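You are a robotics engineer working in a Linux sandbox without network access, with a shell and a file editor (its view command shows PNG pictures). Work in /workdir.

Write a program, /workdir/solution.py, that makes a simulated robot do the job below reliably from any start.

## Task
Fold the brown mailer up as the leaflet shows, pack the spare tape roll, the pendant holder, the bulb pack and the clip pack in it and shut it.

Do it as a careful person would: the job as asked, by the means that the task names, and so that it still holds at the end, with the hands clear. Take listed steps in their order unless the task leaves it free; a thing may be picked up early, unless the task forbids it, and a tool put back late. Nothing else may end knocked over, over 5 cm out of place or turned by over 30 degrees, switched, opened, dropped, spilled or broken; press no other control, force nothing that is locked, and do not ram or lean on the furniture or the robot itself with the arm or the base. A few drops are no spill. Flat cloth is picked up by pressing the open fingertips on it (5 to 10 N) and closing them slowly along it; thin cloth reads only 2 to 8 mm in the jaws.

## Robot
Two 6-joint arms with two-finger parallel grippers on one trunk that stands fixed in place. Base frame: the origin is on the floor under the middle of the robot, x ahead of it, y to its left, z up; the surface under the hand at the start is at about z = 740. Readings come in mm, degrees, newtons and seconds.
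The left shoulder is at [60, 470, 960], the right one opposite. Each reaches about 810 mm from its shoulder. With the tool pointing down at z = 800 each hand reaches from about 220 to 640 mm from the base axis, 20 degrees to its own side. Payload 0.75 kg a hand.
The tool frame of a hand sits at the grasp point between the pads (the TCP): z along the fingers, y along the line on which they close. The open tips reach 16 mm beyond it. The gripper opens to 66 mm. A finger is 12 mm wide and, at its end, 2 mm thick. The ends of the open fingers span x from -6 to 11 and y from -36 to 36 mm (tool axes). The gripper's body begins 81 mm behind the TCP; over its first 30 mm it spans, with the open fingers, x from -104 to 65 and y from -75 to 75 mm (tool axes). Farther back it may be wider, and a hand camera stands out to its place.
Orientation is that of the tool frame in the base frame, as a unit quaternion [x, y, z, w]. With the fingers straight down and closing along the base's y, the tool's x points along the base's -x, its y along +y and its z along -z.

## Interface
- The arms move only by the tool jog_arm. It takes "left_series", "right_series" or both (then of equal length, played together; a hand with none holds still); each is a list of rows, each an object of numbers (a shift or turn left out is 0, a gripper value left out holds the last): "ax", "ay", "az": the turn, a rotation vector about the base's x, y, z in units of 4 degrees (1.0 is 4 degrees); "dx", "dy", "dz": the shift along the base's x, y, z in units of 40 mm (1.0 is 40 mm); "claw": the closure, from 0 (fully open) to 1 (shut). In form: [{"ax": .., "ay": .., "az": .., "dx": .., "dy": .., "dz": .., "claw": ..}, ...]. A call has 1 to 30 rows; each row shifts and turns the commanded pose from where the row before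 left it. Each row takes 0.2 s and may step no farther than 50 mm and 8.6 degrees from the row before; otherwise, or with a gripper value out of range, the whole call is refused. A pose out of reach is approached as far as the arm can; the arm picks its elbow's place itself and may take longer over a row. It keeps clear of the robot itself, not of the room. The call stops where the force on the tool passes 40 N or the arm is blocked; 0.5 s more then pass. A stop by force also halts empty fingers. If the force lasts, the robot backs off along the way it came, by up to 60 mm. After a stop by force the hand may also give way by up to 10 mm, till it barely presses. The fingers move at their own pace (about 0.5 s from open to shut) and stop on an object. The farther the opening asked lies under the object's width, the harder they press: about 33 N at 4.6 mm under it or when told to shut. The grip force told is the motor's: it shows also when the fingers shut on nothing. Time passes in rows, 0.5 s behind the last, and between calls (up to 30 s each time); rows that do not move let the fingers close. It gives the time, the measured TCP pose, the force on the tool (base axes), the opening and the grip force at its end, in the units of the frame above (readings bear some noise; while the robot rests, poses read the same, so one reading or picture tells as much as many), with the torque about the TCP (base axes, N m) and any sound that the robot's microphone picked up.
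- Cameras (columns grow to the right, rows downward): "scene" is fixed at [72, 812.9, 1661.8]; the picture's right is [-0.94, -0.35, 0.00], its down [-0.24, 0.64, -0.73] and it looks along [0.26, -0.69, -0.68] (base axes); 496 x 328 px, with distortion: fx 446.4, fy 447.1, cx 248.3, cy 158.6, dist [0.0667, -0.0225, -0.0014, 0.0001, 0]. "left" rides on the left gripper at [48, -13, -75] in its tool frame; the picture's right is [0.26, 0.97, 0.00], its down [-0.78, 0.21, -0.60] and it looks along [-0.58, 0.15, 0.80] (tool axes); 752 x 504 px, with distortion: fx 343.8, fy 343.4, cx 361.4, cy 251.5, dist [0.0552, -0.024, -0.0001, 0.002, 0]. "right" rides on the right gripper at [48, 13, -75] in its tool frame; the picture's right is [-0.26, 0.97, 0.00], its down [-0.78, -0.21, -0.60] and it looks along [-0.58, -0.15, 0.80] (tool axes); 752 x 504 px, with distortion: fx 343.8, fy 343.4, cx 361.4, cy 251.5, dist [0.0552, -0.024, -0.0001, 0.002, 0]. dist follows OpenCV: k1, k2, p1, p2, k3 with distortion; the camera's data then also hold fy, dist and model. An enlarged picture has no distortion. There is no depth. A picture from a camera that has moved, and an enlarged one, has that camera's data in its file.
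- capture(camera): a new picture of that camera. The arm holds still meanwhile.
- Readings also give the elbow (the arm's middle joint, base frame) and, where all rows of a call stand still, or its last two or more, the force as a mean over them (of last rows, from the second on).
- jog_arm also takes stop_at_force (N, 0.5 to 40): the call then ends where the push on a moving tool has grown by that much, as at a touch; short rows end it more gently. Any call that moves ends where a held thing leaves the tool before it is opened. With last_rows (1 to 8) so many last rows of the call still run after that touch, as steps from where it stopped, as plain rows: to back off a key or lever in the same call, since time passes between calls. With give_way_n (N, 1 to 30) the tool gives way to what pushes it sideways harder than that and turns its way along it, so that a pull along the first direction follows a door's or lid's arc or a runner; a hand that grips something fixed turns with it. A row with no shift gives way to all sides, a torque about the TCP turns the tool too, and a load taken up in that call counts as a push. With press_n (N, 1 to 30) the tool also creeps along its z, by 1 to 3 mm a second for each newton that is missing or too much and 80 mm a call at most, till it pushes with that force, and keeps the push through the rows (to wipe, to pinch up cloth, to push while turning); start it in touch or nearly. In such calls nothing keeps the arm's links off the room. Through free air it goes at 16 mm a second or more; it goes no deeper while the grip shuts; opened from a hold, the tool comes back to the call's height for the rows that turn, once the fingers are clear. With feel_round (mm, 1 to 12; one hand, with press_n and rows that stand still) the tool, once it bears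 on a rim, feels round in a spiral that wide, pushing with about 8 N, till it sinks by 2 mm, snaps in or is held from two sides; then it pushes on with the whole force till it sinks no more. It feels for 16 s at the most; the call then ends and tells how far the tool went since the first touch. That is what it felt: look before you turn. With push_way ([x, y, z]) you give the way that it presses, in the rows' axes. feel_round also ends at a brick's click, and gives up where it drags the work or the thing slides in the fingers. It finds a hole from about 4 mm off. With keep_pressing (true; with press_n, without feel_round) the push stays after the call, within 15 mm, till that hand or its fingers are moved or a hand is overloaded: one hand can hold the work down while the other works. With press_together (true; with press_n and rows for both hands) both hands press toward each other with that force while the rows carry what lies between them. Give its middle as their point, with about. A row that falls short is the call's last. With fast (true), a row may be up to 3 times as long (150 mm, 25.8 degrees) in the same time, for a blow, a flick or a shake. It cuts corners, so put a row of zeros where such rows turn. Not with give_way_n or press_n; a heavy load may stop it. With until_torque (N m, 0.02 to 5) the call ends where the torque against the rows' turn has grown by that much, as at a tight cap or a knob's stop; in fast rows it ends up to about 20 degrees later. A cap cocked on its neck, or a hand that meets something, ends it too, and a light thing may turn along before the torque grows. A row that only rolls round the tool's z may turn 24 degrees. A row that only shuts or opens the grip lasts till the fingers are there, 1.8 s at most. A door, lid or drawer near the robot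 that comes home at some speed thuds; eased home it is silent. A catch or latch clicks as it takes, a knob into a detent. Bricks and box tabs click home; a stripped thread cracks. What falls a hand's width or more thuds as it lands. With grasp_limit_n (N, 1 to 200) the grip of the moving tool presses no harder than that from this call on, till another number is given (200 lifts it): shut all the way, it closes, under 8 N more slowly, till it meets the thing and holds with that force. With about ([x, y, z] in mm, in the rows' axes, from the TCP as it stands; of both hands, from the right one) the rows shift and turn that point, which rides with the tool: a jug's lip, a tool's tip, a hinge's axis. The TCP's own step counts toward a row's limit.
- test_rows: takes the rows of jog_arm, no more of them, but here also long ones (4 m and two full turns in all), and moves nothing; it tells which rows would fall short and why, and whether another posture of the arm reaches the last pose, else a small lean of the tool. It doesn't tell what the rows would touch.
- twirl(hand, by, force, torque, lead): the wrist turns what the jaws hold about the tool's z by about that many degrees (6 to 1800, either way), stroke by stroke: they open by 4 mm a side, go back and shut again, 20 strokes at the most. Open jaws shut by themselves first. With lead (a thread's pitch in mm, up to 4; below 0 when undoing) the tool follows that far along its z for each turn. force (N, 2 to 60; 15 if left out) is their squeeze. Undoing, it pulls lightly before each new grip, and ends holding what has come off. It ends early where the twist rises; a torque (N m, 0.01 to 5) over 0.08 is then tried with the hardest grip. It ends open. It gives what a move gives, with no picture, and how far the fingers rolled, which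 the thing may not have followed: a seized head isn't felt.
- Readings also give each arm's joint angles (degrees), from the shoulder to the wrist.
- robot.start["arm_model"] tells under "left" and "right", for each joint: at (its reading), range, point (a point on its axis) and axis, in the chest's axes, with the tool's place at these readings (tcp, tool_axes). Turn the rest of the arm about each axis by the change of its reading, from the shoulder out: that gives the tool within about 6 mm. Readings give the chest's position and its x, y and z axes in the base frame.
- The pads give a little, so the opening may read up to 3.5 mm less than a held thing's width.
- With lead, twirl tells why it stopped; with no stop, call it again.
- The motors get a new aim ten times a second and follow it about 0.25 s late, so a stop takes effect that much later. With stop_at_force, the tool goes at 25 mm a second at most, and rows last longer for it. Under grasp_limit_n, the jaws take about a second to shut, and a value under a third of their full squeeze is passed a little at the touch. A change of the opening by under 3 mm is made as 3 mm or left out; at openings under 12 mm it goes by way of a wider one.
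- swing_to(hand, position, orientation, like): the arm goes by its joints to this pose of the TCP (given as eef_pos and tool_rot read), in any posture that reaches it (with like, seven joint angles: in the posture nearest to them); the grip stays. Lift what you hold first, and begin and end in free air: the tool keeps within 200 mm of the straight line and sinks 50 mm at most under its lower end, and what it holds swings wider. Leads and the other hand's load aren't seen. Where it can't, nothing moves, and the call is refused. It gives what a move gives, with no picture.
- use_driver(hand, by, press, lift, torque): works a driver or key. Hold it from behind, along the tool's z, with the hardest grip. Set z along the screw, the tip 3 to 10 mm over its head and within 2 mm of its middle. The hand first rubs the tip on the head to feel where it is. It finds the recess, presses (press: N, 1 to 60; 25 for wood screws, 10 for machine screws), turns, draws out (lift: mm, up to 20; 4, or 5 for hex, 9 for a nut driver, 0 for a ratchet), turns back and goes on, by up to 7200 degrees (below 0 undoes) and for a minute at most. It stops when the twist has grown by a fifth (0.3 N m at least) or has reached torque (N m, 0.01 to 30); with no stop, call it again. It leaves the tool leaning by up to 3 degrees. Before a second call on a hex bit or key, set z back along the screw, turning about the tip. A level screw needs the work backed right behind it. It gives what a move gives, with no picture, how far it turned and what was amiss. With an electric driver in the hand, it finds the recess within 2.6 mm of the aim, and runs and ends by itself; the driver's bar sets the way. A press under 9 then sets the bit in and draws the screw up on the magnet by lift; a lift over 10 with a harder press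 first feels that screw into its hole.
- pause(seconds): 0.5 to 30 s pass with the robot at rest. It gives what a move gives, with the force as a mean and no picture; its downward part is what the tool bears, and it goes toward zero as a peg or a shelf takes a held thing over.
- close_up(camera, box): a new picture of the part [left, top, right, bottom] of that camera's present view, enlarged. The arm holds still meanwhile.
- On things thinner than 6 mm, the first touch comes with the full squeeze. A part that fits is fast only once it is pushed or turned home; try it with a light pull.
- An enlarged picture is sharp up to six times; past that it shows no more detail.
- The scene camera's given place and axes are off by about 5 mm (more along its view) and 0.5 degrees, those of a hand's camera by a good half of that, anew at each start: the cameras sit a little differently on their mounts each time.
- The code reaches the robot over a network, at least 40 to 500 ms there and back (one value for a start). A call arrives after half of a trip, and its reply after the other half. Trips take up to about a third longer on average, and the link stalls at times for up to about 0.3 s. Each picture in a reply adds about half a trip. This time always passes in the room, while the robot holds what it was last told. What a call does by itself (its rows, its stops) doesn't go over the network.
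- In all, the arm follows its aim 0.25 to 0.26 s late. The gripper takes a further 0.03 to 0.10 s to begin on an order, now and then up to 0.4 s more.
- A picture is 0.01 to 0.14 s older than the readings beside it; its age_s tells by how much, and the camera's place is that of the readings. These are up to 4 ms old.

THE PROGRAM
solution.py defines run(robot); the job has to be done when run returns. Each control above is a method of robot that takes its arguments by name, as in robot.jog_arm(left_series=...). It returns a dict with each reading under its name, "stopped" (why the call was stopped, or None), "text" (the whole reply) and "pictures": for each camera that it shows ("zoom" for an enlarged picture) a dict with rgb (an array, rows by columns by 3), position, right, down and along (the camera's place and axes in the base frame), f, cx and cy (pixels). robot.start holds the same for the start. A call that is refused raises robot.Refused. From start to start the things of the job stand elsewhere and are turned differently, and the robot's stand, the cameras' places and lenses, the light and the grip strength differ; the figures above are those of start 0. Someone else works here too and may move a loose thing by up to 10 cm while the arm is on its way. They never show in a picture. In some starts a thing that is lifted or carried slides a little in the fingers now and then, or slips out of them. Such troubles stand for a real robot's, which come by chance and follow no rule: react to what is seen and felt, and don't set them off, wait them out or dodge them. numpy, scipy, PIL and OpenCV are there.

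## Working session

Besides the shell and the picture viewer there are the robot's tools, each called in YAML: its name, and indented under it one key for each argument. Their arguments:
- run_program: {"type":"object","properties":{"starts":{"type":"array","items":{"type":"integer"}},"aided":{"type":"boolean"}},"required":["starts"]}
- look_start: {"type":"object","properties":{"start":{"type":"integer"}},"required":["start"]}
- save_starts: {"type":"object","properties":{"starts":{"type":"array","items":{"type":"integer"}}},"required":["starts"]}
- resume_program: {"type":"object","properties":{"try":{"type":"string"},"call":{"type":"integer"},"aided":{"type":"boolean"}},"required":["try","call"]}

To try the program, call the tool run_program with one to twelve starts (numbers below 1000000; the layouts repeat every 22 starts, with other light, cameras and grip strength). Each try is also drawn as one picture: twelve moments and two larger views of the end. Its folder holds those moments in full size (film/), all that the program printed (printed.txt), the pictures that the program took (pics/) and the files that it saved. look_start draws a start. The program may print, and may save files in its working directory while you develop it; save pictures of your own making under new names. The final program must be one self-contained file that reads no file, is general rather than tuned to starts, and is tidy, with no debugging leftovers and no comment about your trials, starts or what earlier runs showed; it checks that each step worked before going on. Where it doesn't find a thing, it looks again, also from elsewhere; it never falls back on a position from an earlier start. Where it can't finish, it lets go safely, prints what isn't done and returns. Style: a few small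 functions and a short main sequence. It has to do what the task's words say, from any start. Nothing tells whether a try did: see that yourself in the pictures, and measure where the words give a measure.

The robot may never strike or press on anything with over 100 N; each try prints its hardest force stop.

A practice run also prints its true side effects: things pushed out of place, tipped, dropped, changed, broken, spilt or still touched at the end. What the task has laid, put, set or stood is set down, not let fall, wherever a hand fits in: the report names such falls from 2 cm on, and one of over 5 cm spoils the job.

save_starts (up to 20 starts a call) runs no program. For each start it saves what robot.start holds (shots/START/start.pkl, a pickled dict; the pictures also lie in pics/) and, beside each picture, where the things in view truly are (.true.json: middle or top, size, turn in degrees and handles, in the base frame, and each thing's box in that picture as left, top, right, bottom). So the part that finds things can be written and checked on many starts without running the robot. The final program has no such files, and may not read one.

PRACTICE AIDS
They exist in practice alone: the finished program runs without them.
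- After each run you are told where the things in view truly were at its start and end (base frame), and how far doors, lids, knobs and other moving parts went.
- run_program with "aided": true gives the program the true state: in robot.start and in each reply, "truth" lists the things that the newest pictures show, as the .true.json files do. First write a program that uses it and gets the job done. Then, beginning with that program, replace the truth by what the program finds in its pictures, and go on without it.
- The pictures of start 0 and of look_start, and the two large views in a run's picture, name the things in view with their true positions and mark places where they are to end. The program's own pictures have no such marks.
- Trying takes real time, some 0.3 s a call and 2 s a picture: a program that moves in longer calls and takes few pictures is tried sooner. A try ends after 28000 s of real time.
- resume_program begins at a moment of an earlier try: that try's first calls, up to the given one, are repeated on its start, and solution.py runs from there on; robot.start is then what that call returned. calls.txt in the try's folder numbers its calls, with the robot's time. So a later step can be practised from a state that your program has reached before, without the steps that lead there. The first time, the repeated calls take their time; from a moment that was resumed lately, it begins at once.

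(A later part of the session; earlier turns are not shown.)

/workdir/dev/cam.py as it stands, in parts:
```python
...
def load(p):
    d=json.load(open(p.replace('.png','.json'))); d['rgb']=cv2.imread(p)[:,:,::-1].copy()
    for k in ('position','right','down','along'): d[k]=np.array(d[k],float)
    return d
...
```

```bash
cd /workdir && ls dev && wc -l dev/*.py
```

```text
arm.py
base.py
cal.py
calib.py
cam.py
devtools.py
errfit.py
exp1.py
exp2.py
exp3.py
exp4.py
exp5.py
exp6.py
exp7.py
fric.py
geo0.py
m.py
mk.sh
model.py
mont.py
off.py
steps.py
stiff.py
stiff2.py
tipfit.py
  193 dev/arm.py
  111 dev/base.py
  114 dev/cal.py
   84 dev/calib.py
   13 dev/cam.py
   63 dev/devtools.py
   34 dev/errfit.py
   31 dev/exp1.py
   14 dev/exp2.py
   18 dev/exp3.py
   20 dev/exp4.py
   24 dev/exp5.py
   34 dev/exp6.py
   33 dev/exp7.py
   26 dev/fric.py
   14 dev/geo0.py
    7 dev/m.py
   25 dev/model.py
   12 dev/mont.py
    5 dev/off.py
   87 dev/steps.py
   28 dev/stiff.py
   39 dev/stiff2.py
   21 dev/tipfit.py
 1050 total
```

```bash
cd /workdir && cat dev/base.py dev/arm.py
```

```text
import numpy as np, cv2, json, pickle
from scipy.spatial.transform import Rotation as Rot
from scipy.optimize import least_squares
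from scipy.ndimage import map_coordinates, gaussian_filter

X, Y, Z = np.eye(3)
TABLE = 740.0
TIP = np.array([2.9, 0, 16])                  # the middle of the fingertips in the tool frame
JOINTS = [0, 1, 3, 4, 5, 6]                   # the six joints that move, among the seven read
FRICTION = np.array([.18, 1.05, .5, .22, .3, .3])   # dead band of each joint, degrees
STIFFNESS = np.array([43, 265, 227, 10.4, 37, 10.4])  # of each joint, N m a radian


def unit(v):
    v = np.asarray(v, float)
    return v / np.linalg.norm(v)


def rotv(v):
    return Rot.from_rotvec(v).as_matrix()


def logr(R):
    return Rot.from_matrix(R).as_rotvec()


def rot(axis, deg):
    return rotv(unit(axis) * np.radians(deg))


def frame(z, x):
    z = unit(z)
    x = unit(np.asarray(x, float) - np.dot(x, z) * z)
    return np.column_stack([x, np.cross(z, x), z])


def aim(az, tilt, roll=0):
    """Tool pointing down, leaning by tilt towards azimuth az; at roll 0 its camera is underneath."""
    return rot(Z, az) @ rot(Y, -tilt) @ np.diag([-1., 1, -1]) @ rot(Z, roll)


class Chain:
    """Kinematics of one arm; err holds joint offsets, a base shift and two link stretches."""

    def __init__(self, model, chest, err=np.zeros(11)):
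        self.at = np.array(model['at'])[JOINTS] - err[:6]
        self.range = np.array(model['range'])[JOINTS]
        pts = np.vstack([np.array(model['point'])[JOINTS], model['tcp']]) + chest + err[6:9]
        pts[2:] += err[9] * unit(pts[2] - pts[1])
        pts[4:] += err[10] * unit(pts[4] - pts[2])
        self.points, self.tcp = pts[:6], pts[6]
        self.axes = np.array([unit(model['axis'][i]) for i in JOINTS])
        u, _, v = np.linalg.svd(np.array(model['tool_axes']).T)
        self.R = u @ v

    def fk(self, q):
        R, t, pts, axes = np.eye(3), np.zeros(3), [], []
        for p, a, Ri in zip(self.points, self.axes, rotv(self.axes * np.radians(q - self.at)[:, None])):
            pts.append(R @ p + t)
            axes.append(R @ a)
            t = t + R @ (p - Ri @ p)
            R = R @ Ri
        return R @ self.tcp + t, R @ self.R, np.array(pts), np.array(axes)

    def jac(self, q):
        p, R, pts, axes = self.fk(q)
        return p, R, np.vstack([np.cross(axes, p - pts).T, axes.T])

    def ik(self, p, R, q, steps=40):
        W = np.r_[1, 1, 1, 200, 200, 200]
        for _ in range(steps):
            p0, R0, J = self.jac(q)
            e = np.r_[p - p0, logr(R @ R0.T)] * W
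            if np.linalg.norm(e) < 0.03:
                break
            J = J * W[:, None]
            d = np.linalg.solve(J.T @ J + 25 * np.eye(6), J.T @ e)
            d *= min(1, 0.35 / np.abs(d).max())
            q = np.clip(q + np.degrees(d), self.range[:, 0] + 2, self.range[:, 1] - 2)
        return q, np.linalg.norm(e)

    def posture(self, p, R, flip=False):
        """Joint values for a pose, worked out afresh: elbow up, wrist bent down (or, with flip, over)."""
        pts, q = self.points, self.at.copy()
        wrist = p - R[:, 2] * np.linalg.norm(self.tcp - pts[4]) - pts[1]
        old = pts[4] - pts[1]
        q[0] += np.degrees(np.arctan2(wrist[1], wrist[0]) - np.arctan2(old[1], old[0])) * self.axes[0][2]
        a, b = np.linalg.norm(pts[2] - pts[1]), np.linalg.norm(pts[4] - pts[2])
        angles = []
        for w in (wrist, old):
            c = np.clip(np.linalg.norm(w), 60, a + b - 1)
            angles.append((np.arctan2(w[2], np.hypot(*w[:2])) + np.arccos((a * a + c * c - b * b) / (2 * a * c)),
                           np.arccos((a * a + b * b - c * c) / (2 * a * b))))
        q[1:3] -= np.degrees(np.subtract(*angles))
        q[3:] = 0
        _, R0, _, axes = self.fk(q)
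        B = frame(axes[3], np.cross(axes[4], axes[3]))
        w = Rot.from_matrix(B.T @ R @ R0.T @ B).as_euler('ZYZ', degrees=True)
        if flip:
            w = np.array([w[0] + 180, -w[1], w[2] + 180])
        q[3:] = (w * [1, 1, np.sign(axes[3] @ axes[5])] + 180) % 360 - 180
        return q

    def sag(self, q):
        """How far the weight of the arm pulls each joint off its command, degrees."""
        p, R, pts, axes = self.fk(q)
        masses = [(0.8, (pts[1] + pts[2]) / 2), (0.55, (pts[2] + pts[3]) / 2), (0.4, (pts[3] + pts[4]) / 2),
                  (0.1, pts[4]), (0.7, p - R[:, 2] * 115)]
        moment = [sum(m * 9.81e-3 * (c - pts[j]) for m, c in masses[max(j - 1, 0):]) for j in range(6)]
        load = np.sum(np.cross(moment, -Z) * axes, 1)
        return np.array([0, .18, .12, .6, .4, 0]) * load


class Failed(Exception):
    """A step that could not be done."""


class Arm:
    """One arm, moved in true (calibrated) coordinates; poses are those of the fingertips' middle."""

    def __init__(self, name, start):
        self.name, self.side = name, 1 if name == 'left' else -1
        self.model, self.chest = start['arm_model'][name], np.array(start['chest position'])
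        self.nominal = self.true = Chain(self.model, self.chest)
        self.mount = np.zeros(6)
        self.claw = 0.0
        self.bias, self.push, self.pusher = np.zeros(6), np.zeros(3), np.zeros(3)
        self.read(start)
        self.cmd, self.goal, self.lean = self.q.copy(), self.q.copy(), np.zeros(6)

    def read(self, reply):
        get = lambda key: np.array(reply[f'{self.name}_{key}'], float)
        self.read_p, self.read_R = get('eef_pos'), Rot.from_quat(get('tool_rot')).as_matrix()
        q = get('joint angles')[JOINTS]
        p, R, J = self.nominal.jac(q)
        J = J[:3] * np.radians(1)
        self.q = q + np.linalg.solve(J.T @ J + 9 * np.eye(6), J.T @ (self.read_p - p))
        self.opening, self.force = float(get('opening')), get('force')

    def pose(self, q=None):
        p, R = self.true.fk(self.q if q is None else q)[:2]
        return p + R @ TIP, R

    def solve(self, p, R, q=None):
        q, miss = self.true.ik(p - R @ TIP, R, self.goal if q is None else q)
        if miss > 1.5:
            raise Failed(f'the {self.name} hand cannot reach {np.round(p)}')
        return q

    def line(self, poses, speed, turn):
        """Joint values for rows of 0.2 s along straight lines through the poses."""
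        (p0, R0), q, out = self.pose(self.goal), self.goal, []
        for p, R in poses:
            w = logr(R @ R0.T)
            n = max(1, int(np.ceil(max(np.linalg.norm(p - p0) / speed, np.degrees(np.linalg.norm(w)) / turn) * 5)))
            for t in np.arange(1, n + 1) / n:
                q = self.solve(p0 + (p - p0) * t, rotv(w * t) @ R0, q)
                out.append(q)
            p0, R0 = p, R
        return out

    def commands(self, path, relax):
        """Commands that lead each joint by its friction and sag, and at last rest in the dead band."""
        out, prev = [], self.goal
        for q in path:
            step = q - prev
            self.lean = np.where(np.abs(step) > 0.02, np.sign(step), self.lean)
            out.append(q + FRICTION * self.lean - self.true.sag(q) + self.strain(q))
            prev = q
        self.goal = prev
        if relax:
            out += [out[-1], out[-1] - FRICTION * self.lean]
            self.lean = np.zeros(6)
        return out

    def strain(self, q):
        """How far the commands must lead for the fingertips to exert the force self.push."""
        p, R, J = self.true.jac(q)
        return np.degrees(J.T @ np.r_[self.push, np.cross(R @ (TIP + self.pusher), self.push)] / 1000 / STIFFNESS)

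    def row(self, cmd):
        (p0, R0), (p1, R1) = self.nominal.fk(self.cmd)[:2], self.nominal.fk(cmd)[:2]
        values = np.r_[(p1 - p0) / 40, np.degrees(logr(R1 @ R0.T)) / 4, self.claw]
        self.cmd = cmd
        return dict(zip(('dx', 'dy', 'dz', 'ax', 'ay', 'az', 'claw'), map(float, values)))

    def step_size(self, a, b):
        (p0, R0), (p1, R1) = self.nominal.fk(a)[:2], self.nominal.fk(b)[:2]
        return max(np.linalg.norm(p1 - p0) / 48, np.degrees(np.linalg.norm(logr(R1 @ R0.T))) / 8.3)


class Rig:
    """Both arms and the cameras."""

    def __init__(self, robot):
        self.robot = robot
        self.left, self.right = Arm('left', robot.start), Arm('right', robot.start)
        self.arms = (self.left, self.right)
        self.scene = np.zeros(6)

    def call(self, tool, **args):
        reply = getattr(self.robot, tool)(**args)
        if 'left_eef_pos' in reply:
            for arm in self.arms:
                arm.read(reply)
        return reply

    def swing(self, arm, p, R, flip=False):
        """A joint move through free air."""
        q = arm.solve(p, R, arm.nominal.posture(p - R @ TIP, R, flip))
        cmd = q + FRICTION * np.sign(q - arm.q) - arm.true.sag(q)
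        pc, Rc = arm.nominal.fk(cmd)[:2]
        try:
            reply = self.call('swing_to', hand=arm.name, position=pc.tolist(), like=np.insert(cmd, 2, 0).tolist(),
                              orientation=Rot.from_matrix(Rc).as_quat().tolist())
        except self.robot.Refused as why:
            raise Failed(f'no way for the {arm.name} arm to {np.round(p)}: {why}')
        arm.cmd, arm.goal, arm.lean, arm.bias = cmd, q, np.zeros(6), np.zeros(6)
        if reply['stopped']:
            raise Failed(f'the {arm.name} arm was stopped: {reply["stopped"]}')

    def play(self, cmds, **options):
        """Sends joint commands, one list an arm, as rows; tells why the rows stopped, if they did."""
        n = max(len(c) for c in cmds.values())
        rows = {arm: [] for arm in cmds}
        for k in range(n):
            aims = {arm: c[min(k, len(c) - 1)] for arm, c in cmds.items()}
            parts = int(max(arm.step_size(arm.cmd, c) for arm, c in aims.items()) * 1.05) + 1
            for arm, c in aims.items():
                rows[arm] += [arm.row(q) for q in np.linspace(arm.cmd, c, parts + 1)[1:]]
        for k in range(0, len(rows[arm]), 30):
            reply = self.call('jog_arm', **{a.name + '_series': r[k:k + 30] for a, r in rows.items()}, **options)
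            if reply['stopped']:
                for a in cmds:
                    a.goal, a.cmd = a.q.copy(), a.q - a.true.sag(a.q)
                return reply['stopped']

    def move(self, paths, speed=120, turn=35, relax=True, **options):
        """Moves the fingertips along lists of poses, {arm: [(p, R), ...]}, the arms keeping in step."""
        lines = {arm: arm.line(poses, speed, turn) for arm, poses in paths.items()}
        n = max(len(q) for q in lines.values())
        for arm, q in lines.items():
            q = np.array([arm.goal] + q)
            at = np.linspace(0, len(q) - 1, n + 1)[1:]
            lines[arm] = np.column_stack([np.interp(at, np.arange(len(q)), c) for c in q.T])
        return self.play({arm: arm.commands(q, relax) for arm, q in lines.items()}, **options)

    def settle(self, *arms, tol=1.0, tries=4):
        """Works off what friction has left of a move through free air."""
        for _ in range(tries):
            cmds = {}
            for arm in arms:
                (p, R), (pg, Rg) = arm.pose(), arm.pose(arm.goal)
                if np.linalg.norm(p - pg) > tol or np.linalg.norm(logr(R @ Rg.T)) > 0.02:
                    miss = arm.goal - arm.q
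                    arm.bias = np.clip(arm.bias - 0.7 * miss, -0.6, 0.6)
                    rest = arm.goal - arm.true.sag(arm.goal)
                    push = arm.goal - arm.true.sag(arm.goal) + FRICTION * np.sign(miss) * (np.abs(miss) > 0.04)
                    push -= arm.bias * (np.abs(miss) > 0.04)
                    cmds[arm] = [push, push, rest]
            if not cmds:
                break
            self.play(cmds)
        for arm in arms:
            arm.bias = np.zeros(6)

    def grip(self, arm, opening, **options):
        arm.claw = float(np.clip(1 - opening / 66, 0, 1))
        self.play({arm: [arm.cmd]}, **options)

    def picture(self, camera, box=None):
        """A picture with its camera put where it truly is."""
        reply = self.call('capture', camera=camera) if box is None else self.call('close_up', camera=camera, box=box)
        pic = dict(reply['pictures'][camera if box is None else 'zoom'])
        return self.place(pic, camera)

    def place(self, pic, camera):
        axes = np.column_stack([pic['right'], pic['down'], pic['along']])
        if camera == 'scene':
            pic['p'], pic['R'] = pic['position'] + self.scene[:3], rotv(self.scene[3:] / 300) @ axes
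        else:
            arm = getattr(self, camera)
            pic['q'], pic['on_tool'] = arm.q.copy(), (arm.read_R.T @ (pic['position'] - arm.read_p), arm.read_R.T @ axes)
            pic['p'], pic['R'] = hand_camera(arm.true, arm.mount, pic)
        pic['camera'] = camera
        return pic


def hand_camera(chain, mount, pic):
    p, R = chain.fk(pic['q'])[:2]
    return p + R @ (pic['on_tool'][0] + mount[:3]), R @ rotv(mount[3:] / 300) @ pic['on_tool'][1]


def project(pic, P, pose=None):
    p, R = pose or (pic['p'], pic['R'])
    c = (np.asarray(P, float) - p) @ R
    z = np.maximum(c[..., 2], 1e-3)
    x, y = np.clip(c[..., 0] / z, -1.6, 1.6), np.clip(c[..., 1] / z, -1.6, 1.6)
    k = pic.get('dist')
    if k is not None:
        r2 = x * x + y * y
        g = 1 + k[0] * r2 + k[1] * r2 * r2
        x, y = x * g + 2 * k[2] * x * y + k[3] * (r2 + 2 * x * x), y * g + k[2] * (r2 + 2 * y * y) + 2 * k[3] * x * y
    return np.stack([pic['f'] * x + pic['cx'], pic.get('fy', pic['f']) * y + pic['cy']], -1)
```

```bash
cd /workdir && cat dev/model.py dev/cal.py dev/steps.py dev/devtools.py dev/exp7.py dev/mk.sh
```

```text
TABLE=740.0
def mirror(pts): return [(u,-v) for u,v in pts[::-1]]
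def both(pts): return pts+mirror(pts)
def blank_panels():
    """name -> (parent, hinge point, outward direction, outline) in the flat blank's frame"""
    notch=[(-114.5+10.5*np.sin(a),10.5*np.cos(a)) for a in np.linspace(0,np.pi/2,4)[:-1]]
    corner=[(254+22*np.sin(a),56+22*np.cos(a)) for a in np.linspace(0,np.pi/2,5)]
    P={'base':(None,(0,0),(1,0),both([(-56.5,93.4),(56.5,93.4)])),
       'front':('base',(-56.5,0),(-1,0),both(notch[::-1]+[(-114.5,91),(-56.5,91)])+[(-104,0)]),
       'back':('base',(56.5,0),(1,0),both([(56.5,91),(114.5,91)])),
       'lid':('back',(114.5,0),(1,0),both([(114.5,83.3),(225.5,83.3)])),
       'tuck':('lid',(224.2,0),(1,0),both([(224.2,78)]+corner))}
    ear=[(59.7,90),(59.7,138.5),(63.5,142.3),(97.3,142.3),(111,117.5),(112.7,90)]
    wing=[(117.5,82.1),(119,90),(122.5,98),(128,105.5),(135,113),(148,123),(163,132),(201.5,132),(218.5,82.1)]
    for s,n in ((1,'L'),(-1,'R')):
        side=(lambda p:p) if s>0 else mirror
        P['outer'+n]=('base',(0,93.4*s),(0,s),side([(-56.5,93.4),(-58,101),(-58,152.7),(58,152.7),(58,101),(56.5,93.4)]))
        P['top'+n]=('outer'+n,(0,151.4*s),(0,s),side([(-54,151.4),(-54,158.4),(54,158.4),(54,151.4)]))
        tab=[(17.5,215.4),(19.5,218.4),(37.5,218.4),(39.5,215.4)]
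        P['inner'+n]=('top'+n,(0,158.4*s),(0,s),side([(-54,158.4),(-51,215.4)]+[(-u,v) for u,v in tab[::-1]]+tab+[(51,215.4),(54,158.4)]))
        P['bear'+n]=('back',(0,90*s),(0,s),side(ear))
        P['fear'+n]=('front',(0,90*s),(0,s),side([(-u,v) for u,v in ear[::-1]]))
        P['wing'+n]=('lid',(0,82.1*s),(0,s),side(wing))
    return P
PANELS=blank_panels()


def flat_outline(step=3):
    """Points on the rim of the flat blank and its slots, with their outward normals."""
    polys = [np.array(p[3], np.float32) for p in PANELS.values()]
    slots = [np.float32([(a * 18, b * 85), (a * 41.5, b * 85), (a * 41.5, b * 89.5), (a * 18, b * 89.5)])
             for a in (1, -1) for b in (1, -1)]
    out = []
    for k, poly in enumerate(polys + slots):
        solid = k < len(polys)
        sign = np.sign(cv2.contourArea(poly, True)) * (1 if solid else -1)
        for a, b in zip(poly, np.roll(poly, -1, 0)):
            length = np.linalg.norm(b - a)
            if length < 4:
                continue
            normal = sign * np.array([b[1] - a[1], a[0] - b[0]]) / length
            n = int(length / step)
            for p in a + (b - a) * ((np.arange(n) + .5) / n)[:, None]:
                if not solid or all(cv2.pointPolygonTest(q, tuple(map(float, p + normal)), False) < 0 for q in polys):
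                    out.append(np.r_[p, normal])
    return np.array(out)


OUTLINE = flat_outline()


def on_table(pose, uv, z=TABLE + 3):
    c, s = np.cos(np.radians(pose[2])), np.sin(np.radians(pose[2]))
    return np.c_[pose[0] + c * uv[:, 0] - s * uv[:, 1], pose[1] + s * uv[:, 0] + c * uv[:, 1], np.full(len(uv), z)]


def card_mask(rgb):
    r, g, b = rgb.astype(np.float32).transpose(2, 0, 1)
    return ((r - b) / (r + b + 20) > 0.12) & (r > 45) & (r > g)


def shifted(pic, x):
    return pic['p'] + x[:3], rotv(x[3:] / 300) @ pic['R']


def match_outline(pic, pose, radii):
    """Moves the camera till the flat blank's outline lies on the picture's edges; gives the matches."""
    rgb = pic['rgb']
    dark = cv2.morphologyEx((rgb.max(2) < 48).astype(np.uint8), cv2.MORPH_OPEN, np.ones((9, 9)))
    dark = cv2.dilate(dark, np.ones((5, 5))).astype(np.float32)
    red, card = gaussian_filter(rgb[..., 0].astype(np.float32), 0.7), gaussian_filter(card_mask(rgb) * 1.0, 0.7)
    uv, out = OUTLINE[:, :2], OUTLINE[:, 2:]
    W, Wn, Wt = (on_table(pose, uv + d) for d in (0, out * 0.5, out[:, ::-1] * [.5, -.5]))
    x = np.zeros(6)
    for radius in radii:
        cam = shifted(pic, x)
        q = project(pic, W, cam)
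        n = (project(pic, Wt, cam) - q)[:, ::-1] * [1, -1]
        n *= (np.sign(((project(pic, Wn, cam) - q) * n).sum(1)) / (np.linalg.norm(n, axis=1) + 1e-9))[:, None]
        ok = (q > 3).all(1) & (q < np.array(rgb.shape[1::-1]) - 4).all(1)
        ok &= (W - cam[0]) @ cam[1][:, 2] > 0.55 * np.linalg.norm(W - cam[0], axis=1)
        s = np.arange(-radius - 1, radius + 1.01, 0.5)
        S = q[:, None] + s[None, :, None] * n[:, None]
        sample = lambda im: map_coordinates(im, [S[..., 1], S[..., 0]], order=1, mode='nearest')
        profile, s = sample(card if radius > 5 else red), s[2:-2]
        drop = np.where(sample(dark)[:, 2:-2] > 0, 0, profile[:, :-4] - profile[:, 4:])
        i, k = np.arange(len(q)), np.clip(np.argmax(drop * (1 - 0.3 * np.abs(s) / radius), 1), 1, len(s) - 2)
        a, b, c = drop[i, k - 1], drop[i, k], drop[i, k + 1]
        seen = q + (s[k] + 0.25 * np.clip((a - c) / np.minimum(a - 2 * b + c, -1e-6), -1, 1))[:, None] * n
        ok &= b > (0.4 if radius > 5 else 15)
        if ok.sum() < 40:
            return None
        miss = lambda y: ((project(pic, W[ok], shifted(pic, y)) - seen[ok]) * n[ok]).sum(1)
        x = least_squares(lambda y: np.r_[miss(y), y * 0.02], x, loss='cauchy', f_scale=max(0.7, radius / 6)).x
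    good = np.abs(miss(x)) < 1.2
    if good.mean() < 0.8 or good.sum() < 100:
        return None
    J = np.column_stack([(miss(x + d * 0.1) - miss(x))[good] / 0.1 for d in np.eye(6)])
    return dict(x=x, cam=shifted(pic, x), cov=np.linalg.inv(J.T @ J / 0.8 + 1e-4 * np.eye(6)))


def fit_arm(arm, views):
    """Joint offsets, link lengths and camera mount that explain where the hand's camera was found."""
    spread = np.r_[1.5, 1.5, 1.5, 3, 2, 3, 6, 6, 3, 2, 2, 3, 3, 3, 1.6, 1.6, 1.6]
    weights = [np.linalg.inv(np.linalg.cholesky(m['cov'] + np.diag([.25] * 3 + [.4] * 3))) for _, m in views]

    def miss(x):
        chain, out = Chain(arm.model, arm.chest, x[:11]), [x / spread]
        for (pic, match), w in zip(views, weights):
            p, R = hand_camera(chain, x[11:], pic)
            out.append(w @ np.r_[match['cam'][0] - p, logr(match['cam'][1] @ R.T) * 300])
        return np.concatenate(out)

    fit = least_squares(miss, np.zeros(17), loss='soft_l1', f_scale=2)
    arm.true, arm.mount = Chain(arm.model, arm.chest, fit.x[:11]), fit.x[11:]
    return np.sqrt(np.mean(fit.fun[17:] ** 2)), fit.x


def calibrate(rig, arm, pose):
    """Looks at the flat blank from several postures to learn where this hand truly is."""
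    views, s = [], arm.side
    for az, tilt, roll, u, v, back in ((-40, 0, 0, 0, 40, 190), (-90, 35, -70, 0, 60, 170), (-95, 40, -150, 0, 50, 150),
                                       (-20, 35, -120, 20, 30, 170), (-10, 20, 0, -30, 60, 130), (-50, 30, 80, 20, 20, 170),
                                       (-10, 45, 130, 10, 60, 150), (-110, 25, 100, 0, 50, 150), (-90, 20, 0, 0, 90, 120)):
        R = aim(az * s, tilt, roll * s)
        sight = R @ unit([-0.25, 0, 1])
        p = on_table(pose, np.array([[u, v * s]]))[0] + sight / sight[2] * back
        try:
            rig.swing(arm, p, R)
        except Failed as why:
            print(why)
            continue
        pic = rig.picture(arm.name)
        match = match_outline(pic, pose, (50, 40, 30, 20, 12, 8, 5, 3, 3) if len(views) < 3 else (20, 12, 8, 5, 3, 3))
        if match:
            views.append((pic, match))
            rms, x = fit_arm(arm, views)
    print(arm.name, len(views), round(rms, 2), np.round(x, 1))
    return views


class Mailer:
    """Where the mailer lies and how far its creases are bent; v, az and roll are given as for the left arm."""

    def __init__(self, pose):
        self.pose, self.angles = np.array(pose, float), dict.fromkeys(PANELS, 0.0)

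    def at(self, u, v, z):
        return on_table(self.pose, np.array([[u, v]], float), TABLE + z)[0]

    def local(self, p):
        return rot(Z, -self.pose[2]) @ (p - self.at(0, 0, 0))

    def hand(self, arm, u, v, z, az, tilt, roll=0):
        return self.at(u, v * arm.side, z), aim(az * arm.side + self.pose[2], tilt, roll * arm.side)


def lift(rig, *arms, to=130):
    """Takes the hands straight up."""
    for arm in arms:
        arm.push = np.zeros(3)
    rig.move({a: [(np.r_[a.pose(a.goal)[0][:2], TABLE + to], a.pose(a.goal)[1])] for a in arms})


def park(rig, *arms):
    for arm in arms:
        rig.swing(arm, np.array([330, 430. * arm.side, 1000]), aim(0, 0))


def press(rig, poses, force):
    """Sets fingertips down from just above, {arm: (p, R)}, and presses with them."""
    rig.move({arm: [(p + 7 * Z, R)] for arm, (p, R) in poses.items()})
    rig.settle(*poses, tol=0.7)
    rig.move({arm: [(p - Z, R)] for arm, (p, R) in poses.items()}, speed=40, relax=False)
    for arm in poses:
        arm.push = -force * Z
    rig.move({arm: [(p - 2 * Z, R)] for arm, (p, R) in poses.items()}, relax=False)


def touching(p, R):
    """The pose in which the lowest corner of the shut fingertips is at p's height."""
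    return p + Z * (5.4 * abs(R[2, 0]) + 1.5 * abs(R[2, 1])), R


def drag(rig, box, goal):
    """Slides the mailer to a pose with a fingertip on either side."""
    spot = lambda m, arm: touching(*m.hand(arm, 0, 125, 3, -90, 20, -90))
    for arm in rig.arms:
        rig.grip(arm, 0)
        p, R = spot(box, arm)
        rig.swing(arm, p + 90 * Z, R)
    press(rig, {arm: spot(box, arm) for arm in rig.arms}, 4)
    way = [Mailer(box.pose + (goal - box.pose) * t) for t in np.linspace(0, 1, 7)[1:]]
    rig.move({arm: [(spot(m, arm)[0] - 2 * Z, spot(m, arm)[1]) for m in way] for arm in rig.arms}, speed=50, relax=False)
    box.pose = np.array(goal, float)
    lift(rig, *rig.arms, to=90)


def pinch_up(rig, box, arm, edge, out, az, turn, lean=0, hold=14, squeeze=5, parts=1, rate=20, inward=5, drift=0.15):
    """Lifts a flap: one fingertip holds the card down, the other bears on the flap's cut edge, and the hand turns."""
    s = arm.side
    edge, out = box.at(edge[0], edge[1] * s, 3), rot(Z, box.pose[2] + out * s) @ X
    R0 = box.hand(arm, 0, 0, 0, az, lean)[1]

    def pose(angle, width, gap=0):
        R = rot(np.cross(out, Z), angle) @ R0
        return touching(edge + out * (gap - width), R0)[0] + R[:, 1] * np.sign(R[:, 1] @ out) * width / 2, R

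    rig.grip(arm, 66, grasp_limit_n=200)
    p, R = pose(-2.6, 66, 2)
    rig.swing(arm, p + 90 * Z, R)
    press(rig, {arm: (p, R)}, hold)
    rig.grip(arm, 60, grasp_limit_n=squeeze + 2)
    rig.grip(arm, 0, grasp_limit_n=squeeze)
    rep(rig, box, arm)
    width = arm.opening
    arm.pusher = -Y * np.sign(R[:, 1] @ out) * width / 2
    arm.push = arm.push - inward * out
    for part in np.split(np.linspace(0, turn, 13)[1:], parts):
        rig.move({arm: [(p - 2 * Z, R) for p, R in (pose(a, width, -2 - drift * a) for a in part)]}, turn=rate, relax=False)
        rep(rig, box, arm)
    arm.push, arm.pusher = np.zeros(3), np.zeros(3)
    p, R = pose(turn, width, -2 - drift * turn)
    arm.claw = 1 - min(arm.opening + 4, 66) / 66
    rig.move({arm: [(p + 6 * Z, R)]}, grasp_limit_n=200)
    rig.move({arm: [(p - 45 * R[:, 2] + 6 * Z, R), (p - 45 * R[:, 2] + 60 * Z, pose(turn / 2, width)[1])]})


# ---------------------------------------------------------------- development only
import os, traceback, io, sys
np.set_printoptions(precision=1, suppress=True, linewidth=160)
_L = {'back wall':(56.5,0),'front wall':(-56.5,0),'left outer wall':(0,93.3),'right outer wall':(0,-93.3)}
_N = {'back wall':'back','front wall':'front','lid':'lid','tuck flap':'tuck'}
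for _s in ('left','right'):
    for _a,_b in (('outer wall','outer'),('wall top','top'),('inner wall','inner'),('back ear','bear'),('front ear','fear'),('lid wing','wing')):
        _N[f'{_s} {_a}']=_b+_s[0].upper()
class Dev:
    def __init__(s, robot):
        s.r=robot; s.start=robot.start; s.Refused=robot.Refused; s.n=0; s.truth=robot.start.get('truth',[]); s.log=[]
    def __getattr__(s,k):
        def f(**a):
            out=getattr(s.r,k)(**a); s.n+=1
            if 'truth' in out: s.truth=out['truth']
            s.log.append((s.n,k,a,{x:y for x,y in out.items() if x!='pictures'}))
            if out.get('stopped'): print('  !stopped',s.n,out['stopped'])
            for ln in out['text'].split('\n'):
                if any(w in ln.lower() for w in ('sound','click','short','thud','heard')): print('  !',s.n,ln[:200])
            return out
        return f
def tpose(T):
    A=[];B=[]
    for t in T:
        n=t['name'][13:]
        if 'pivot' in t and n in _L: A.append(_L[n]);B.append(t['pivot'][:2])
        if t['name']=='brown mailer': A.append((0,0));B.append(t['centre'][:2]);y0=t['yaw']+90;c0=t['centre'][:2]
    A=np.array(A,float);B=np.array(B)
    return least_squares(lambda x:np.r_[(on_table(x,A)[:,:2]-B).ravel(),x[2]-y0],[*c0,y0]).x
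def tstate(rig):
    T=rig.robot.truth; m=[t for t in T if t['name']=='brown mailer']
    s=f"M{[int(v) for v in m[0]['centre']]} y{m[0]['yaw']+90:.0f} t{m[0]['tilt']} " if m else ''
    return s+' '.join(f"{_N[t['name'][13:]]}={t['now']:.0f}" for t in sorted(T,key=lambda t:_N.get(t['name'][13:],'')) if 'now' in t and abs(t['now'])>=1)
def zoom(rig,c,w=130,cam='scene'):
    d=rig.scenepic; q=project(d,np.array(c,float)); h=w*d['f']/np.linalg.norm(np.array(c)-d['p'])
    H,W=d['rgb'].shape[:2]; h=min(h,W/2-1); x=np.clip(q[0]-h,0,W-2*h); y=np.clip(q[1]-h*.66,0,H-h*1.32)
    return rig.picture('scene',[int(x),int(y),int(x+2*h),int(y+1.32*h)])
def ckpt(rig,name):
    r=rig.robot; rig.robot=None
    os.makedirs('ck',exist_ok=True)
    pickle.dump((r.n,{k:(v.__dict__ if k=='box' else v) for k,v in rig.__dict__.items() if k not in('left','right','arms')},[{k:(v.__dict__ if isinstance(v,Chain) else v) for k,v in a.__dict__.items()} for a in rig.arms]),open(f'ck_{name}.pkl','wb'))
    rig.robot=r; print('CK',name,r.n)
def restore(robot,path):
    n,d,arms=pickle.load(open(path,'rb')); rig=Rig.__new__(Rig); rig.__dict__.update(d); rig.robot=robot; robot.n=n; rig.arms=[]
    for s in arms:
        a=Arm.__new__(Arm); a.push=np.zeros(3); a.pusher=np.zeros(3); a.__dict__.update(s)
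        for k in('nominal','true'): c=Chain.__new__(Chain); c.__dict__.update(s[k]); setattr(a,k,c)
        rig.arms.append(a)
    if 'box' in d: rig.box=Mailer(d['box']['pose']); rig.box.__dict__.update(d['box'])
    rig.left,rig.right=rig.arms; return rig
def run(robot):
    dev=Dev(robot)
    try: main(dev)
    except Exception: print(traceback.format_exc()[-900:])
    pickle.dump(dev.log,open('log.pkl','wb'))
def rep(rig,box,arm,z=0,c=(0,0,40),w=230):
    rig.picture(arm.name); p,R=arm.pose(); h=arm.opening/2*R[:,1]
    print(rig.robot.n,arm.name[0],arm.opening,*( [box.local(p-h),box.local(p+h)] if arm.opening>2 else [box.local(p)]),arm.force,rig.robot.log[-2][3].get(arm.name+'_grasp_force'),tstate(rig))
    if z: zoom(rig,box.at(*c),w); print('   ',tstate(rig))
def sync(rig,box,cam='scene'):
    rig.picture(cam); box.pose=tpose(rig.robot.truth); print(rig.robot.n,'sync',box.pose,tstate(rig))
def trial(rig,box,arm,edge,out,az,a0,hold,squeeze,seq,name,Lr):
    edge3, out = box.at(edge[0], edge[1], 3), rot(Z, box.pose[2] + out) @ X
    R0 = box.hand(arm, 0, 0, 0, az, 0)[1]
    def pose(angle, width, gap=0):
        R = rot(np.cross(out, Z), angle) @ R0
        return edge3 + out * (gap - width) + R[:, 1] * np.sign(R[:, 1] @ out) * width / 2, R
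    rig.grip(arm, 66, grasp_limit_n=200)
    p, R = pose(a0, 66, 2.5)
    rig.swing(arm, p + 50 * Z, R)
    press(rig, {arm: (p, R)}, hold)
    rig.grip(arm, 60, grasp_limit_n=max(squeeze,7))
    rig.grip(arm, 0, grasp_limit_n=squeeze)
    width=arm.opening; sg=np.sign(R[:, 1] @ out)
    arm.pusher = -Y * sg * width / 2
    gap=(arm.pose()[0]-edge3)@out+width/2
    def show(tag):
        rig.picture('left'); t=[t['now'] for t in rig.robot.truth if t['name'].endswith(name)][0]
        p,R=arm.pose(); A,B=box.local(p-sg*R[:,1]*arm.opening/2),box.local(p+sg*R[:,1]*arm.opening/2); o=rig.robot.log[-2][3]
        e=np.degrees(logr(R@arm.pose(arm.goal)[1].T))
        print(tag,t,'off %.2f'%(B[2]-1.5-Lr*np.sin(np.radians(t))),arm.opening,A,'rot',e,'F',arm.force,o['left_grasp_force'],'dq',arm.q-arm.goal)
        return t
    show('start')
    for a,rate in seq:
        rig.move({arm: [(p - 2 * Z, R) for p, R in [pose(a, width,gap)]]}, turn=rate, relax=False)
        if show((a,rate))<1.5: break
    arm.push, arm.pusher = np.zeros(3), np.zeros(3)
    lift(rig,arm,to=50); sync(rig,box,'left')
def main(robot):
    rig=restore(robot,'/workdir/runs/024_start13/ck_drag.pkl'); box=rig.box
    L,R=rig.arms
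    trial(rig,box,L,(-114.5,70),180,-90,-2.2,16,7,[(5,2),(9,2),(5,2),(9,2),(5,20),(9,20),(12,20),(15,20),(18,20)],'front wall',58)
    trial(rig,box,L,(0,215.4),90,0,-2.2,16,7,[(5,2),(9,2),(5,20),(9,20)],'left inner wall',57*2.1)
    trial(rig,box,L,(112,103),0,-90,-2.2,16,7,[(5,20),(9,20),(12,20),(15,20),(18,20)],'back wall',57)
cd /workdir; cat dev/base.py dev/arm.py dev/model.py dev/cal.py dev/steps.py $(for f in "$@"; do echo dev/$f.py; done) dev/devtools.py > solution.py; python3 -c "
import runpy; runpy.run_path('solution.py')"
```

View /workdir/start0/pics/000_scene.png

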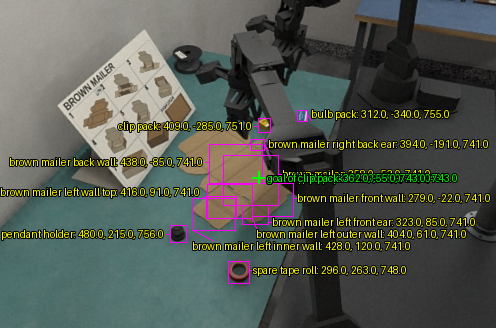

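```bash
cd /workdir && ls v | head -50; ls runs | tail -5; python3 - <<'E'
import json
d=json.load(open('shots/13/pics/000_scene.true.json')) if __import__('os').path.exists('shots/13/pics/000_scene.true.json') else None
import glob
print(glob.glob('shots/13/pics/*'))
for t in d['things']: print(json.dumps(t)[:420])
E
```

```text
a.png
b.png
top.png
025_start13
026_start13
027_start13
028_start13
029_start13
['shots/13/pics/000_scene.png', 'shots/13/pics/000_left.json', 'shots/13/pics/000_left.png', 'shots/13/pics/000_scene.json', 'shots/13/pics/000_scene.true.json', 'shots/13/pics/000_right.true.json', 'shots/13/pics/000_right.png', 'shots/13/pics/000_left.true.json', 'shots/13/pics/000_right.json']
{"name": "brown mailer", "centre": [342.0, -2.0, 741.0], "size": [186.0, 113.0, 3.0], "yaw": -79.0, "tilt": 0, "foot_top_z": [740.0, 743.0], "box": [199, 157, 253, 211]}
{"name": "spare tape roll", "centre": [335.0, 346.0, 748.0], "size": [49.0, 49.0, 17.0], "yaw": 62.0, "tilt": 0, "foot_top_z": [740.0, 757.0], "box": [211, 105, 224, 115]}
{"name": "brown mailer inside", "top": [346.0, -1.0, 743.0], "size": [142.0, 86.0], "yaw": -79.0}
{"name": "pendant holder", "centre": [542.0, 233.0, 756.0], "size": [38.0, 38.0, 32.0], "yaw": -69.0, "tilt": 0, "foot_top_z": [740.0, 772.0], "box": [275, 119, 285, 131]}
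{"name": "bulb pack", "centre": [413.0, -310.0, 755.0], "size": [56.0, 30.0, 30.0], "yaw": -80.0, "tilt": 0, "foot_top_z": [740.0, 770.0], "box": [252, 263, 273, 297]}
{"name": "clip pack", "centre": [509.0, -315.0, 751.0], "size": [50.0, 36.0, 22.0], "yaw": -84.0, "tilt": 0, "foot_top_z": [740.0, 762.0], "box": [295, 264, 318, 294]}
{"name": "brown mailer right outer wall", "centre": [366.0, -122.0, 741.0], "moves": "turns", "axis": [-0.98, -0.19, 0.0], "pivot": [360.0, -94.0, 741.0], "now": -0.0, "shut_open": [90.0, 0.0], "box": [212, 202, 260, 230]}
{"name": "brown mailer right front ear", "centre": [282.0, -131.0, 741.0], "handles": [[290.0, -149.0, 741.0]], "moves": "turns", "axis": [-0.98, -0.19, 0.0], "pivot": [275.0, -107.0, 741.0], "now": -0.0, "shut_open": [90.0, 0.0], "box": [191, 211, 215, 231]}
{"name": "brown mailer right wall top", "centre": [372.0, -154.0, 741.0], "moves": "turns", "axis": [-0.98, -0.19, 0.0], "pivot": [372.0, -150.0, 741.0], "now": 0.0, "shut_open": [90.0, 0.0], "box": [219, 219, 259, 231]}
{"name": "brown mailer right inner wall", "centre": [378.0, -185.0, 741.0], "handles": [[382.0, -206.0, 741.0]], "moves": "turns", "axis": [-0.98, -0.19, 0.0], "pivot": [373.0, -157.0, 741.0], "now": 0.0, "shut_open": [90.0, 0.0], "box": [219, 221, 265, 250]}
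{"name": "brown mailer right back ear", "centre": [447.0, -98.0, 741.0], "handles": [[447.0, -118.0, 741.0]], "moves": "turns", "axis": [-0.98, -0.19, 0.0], "pivot": [444.0, -74.0, 741.0], "now": 0.0, "shut_open": [90.0, 0.0], "box": [254, 196, 275, 216]}
{"name": "brown mailer front wall", "centre": [259.0, -18.0, 741.0], "moves": "turns", "axis": [-0.19, 0.98, 0.0], "pivot": [287.0, -13.0, 741.0], "now": 0.0, "shut_open": [90.0, 0.0], "box": [181, 165, 212, 216]}
{"name": "brown mailer back wall", "centre": [427.0, 14.0, 741.0], "moves": "turns", "axis": [0.19, -0.98, 0.0], "pivot": [398.0, 9.0, 741.0], "now": -0.0, "shut_open": [90.0, 0.0], "box": [236, 154, 273, 201]}
{"name": "brown mailer right lid wing", "centre": [529.0, -71.0, 741.0], "handles": [[545.0, -88.0, 741.0]], "moves": "turns", "axis": [-0.98, -0.19, 0.0], "pivot": [523.0, -50.0, 741.0], "now": 0.0, "shut_open": [90.0, 0.0], "box": [273, 187, 308, 204]}
{"name": "brown mailer left front ear", "centre": [238.0, 95.0, 741.0], "handles": [[238.0, 114.0, 741.0]], "moves": "turns", "axis": [0.98, 0.19, 0.0], "pivot": [241.0, 70.0, 741.0], "now": -0.0, "shut_open": [90.0, 0.0], "box": [181, 154, 199, 168]}
{"name": "brown mailer left outer wall", "centre": [319.0, 118.0, 741.0], "moves": "turns", "axis": [0.98, 0.19, 0.0], "pivot": [325.0, 90.0, 741.0], "now": -0.0, "shut_open": [90.0, 0.0], "box": [196, 145, 235, 164]}
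```

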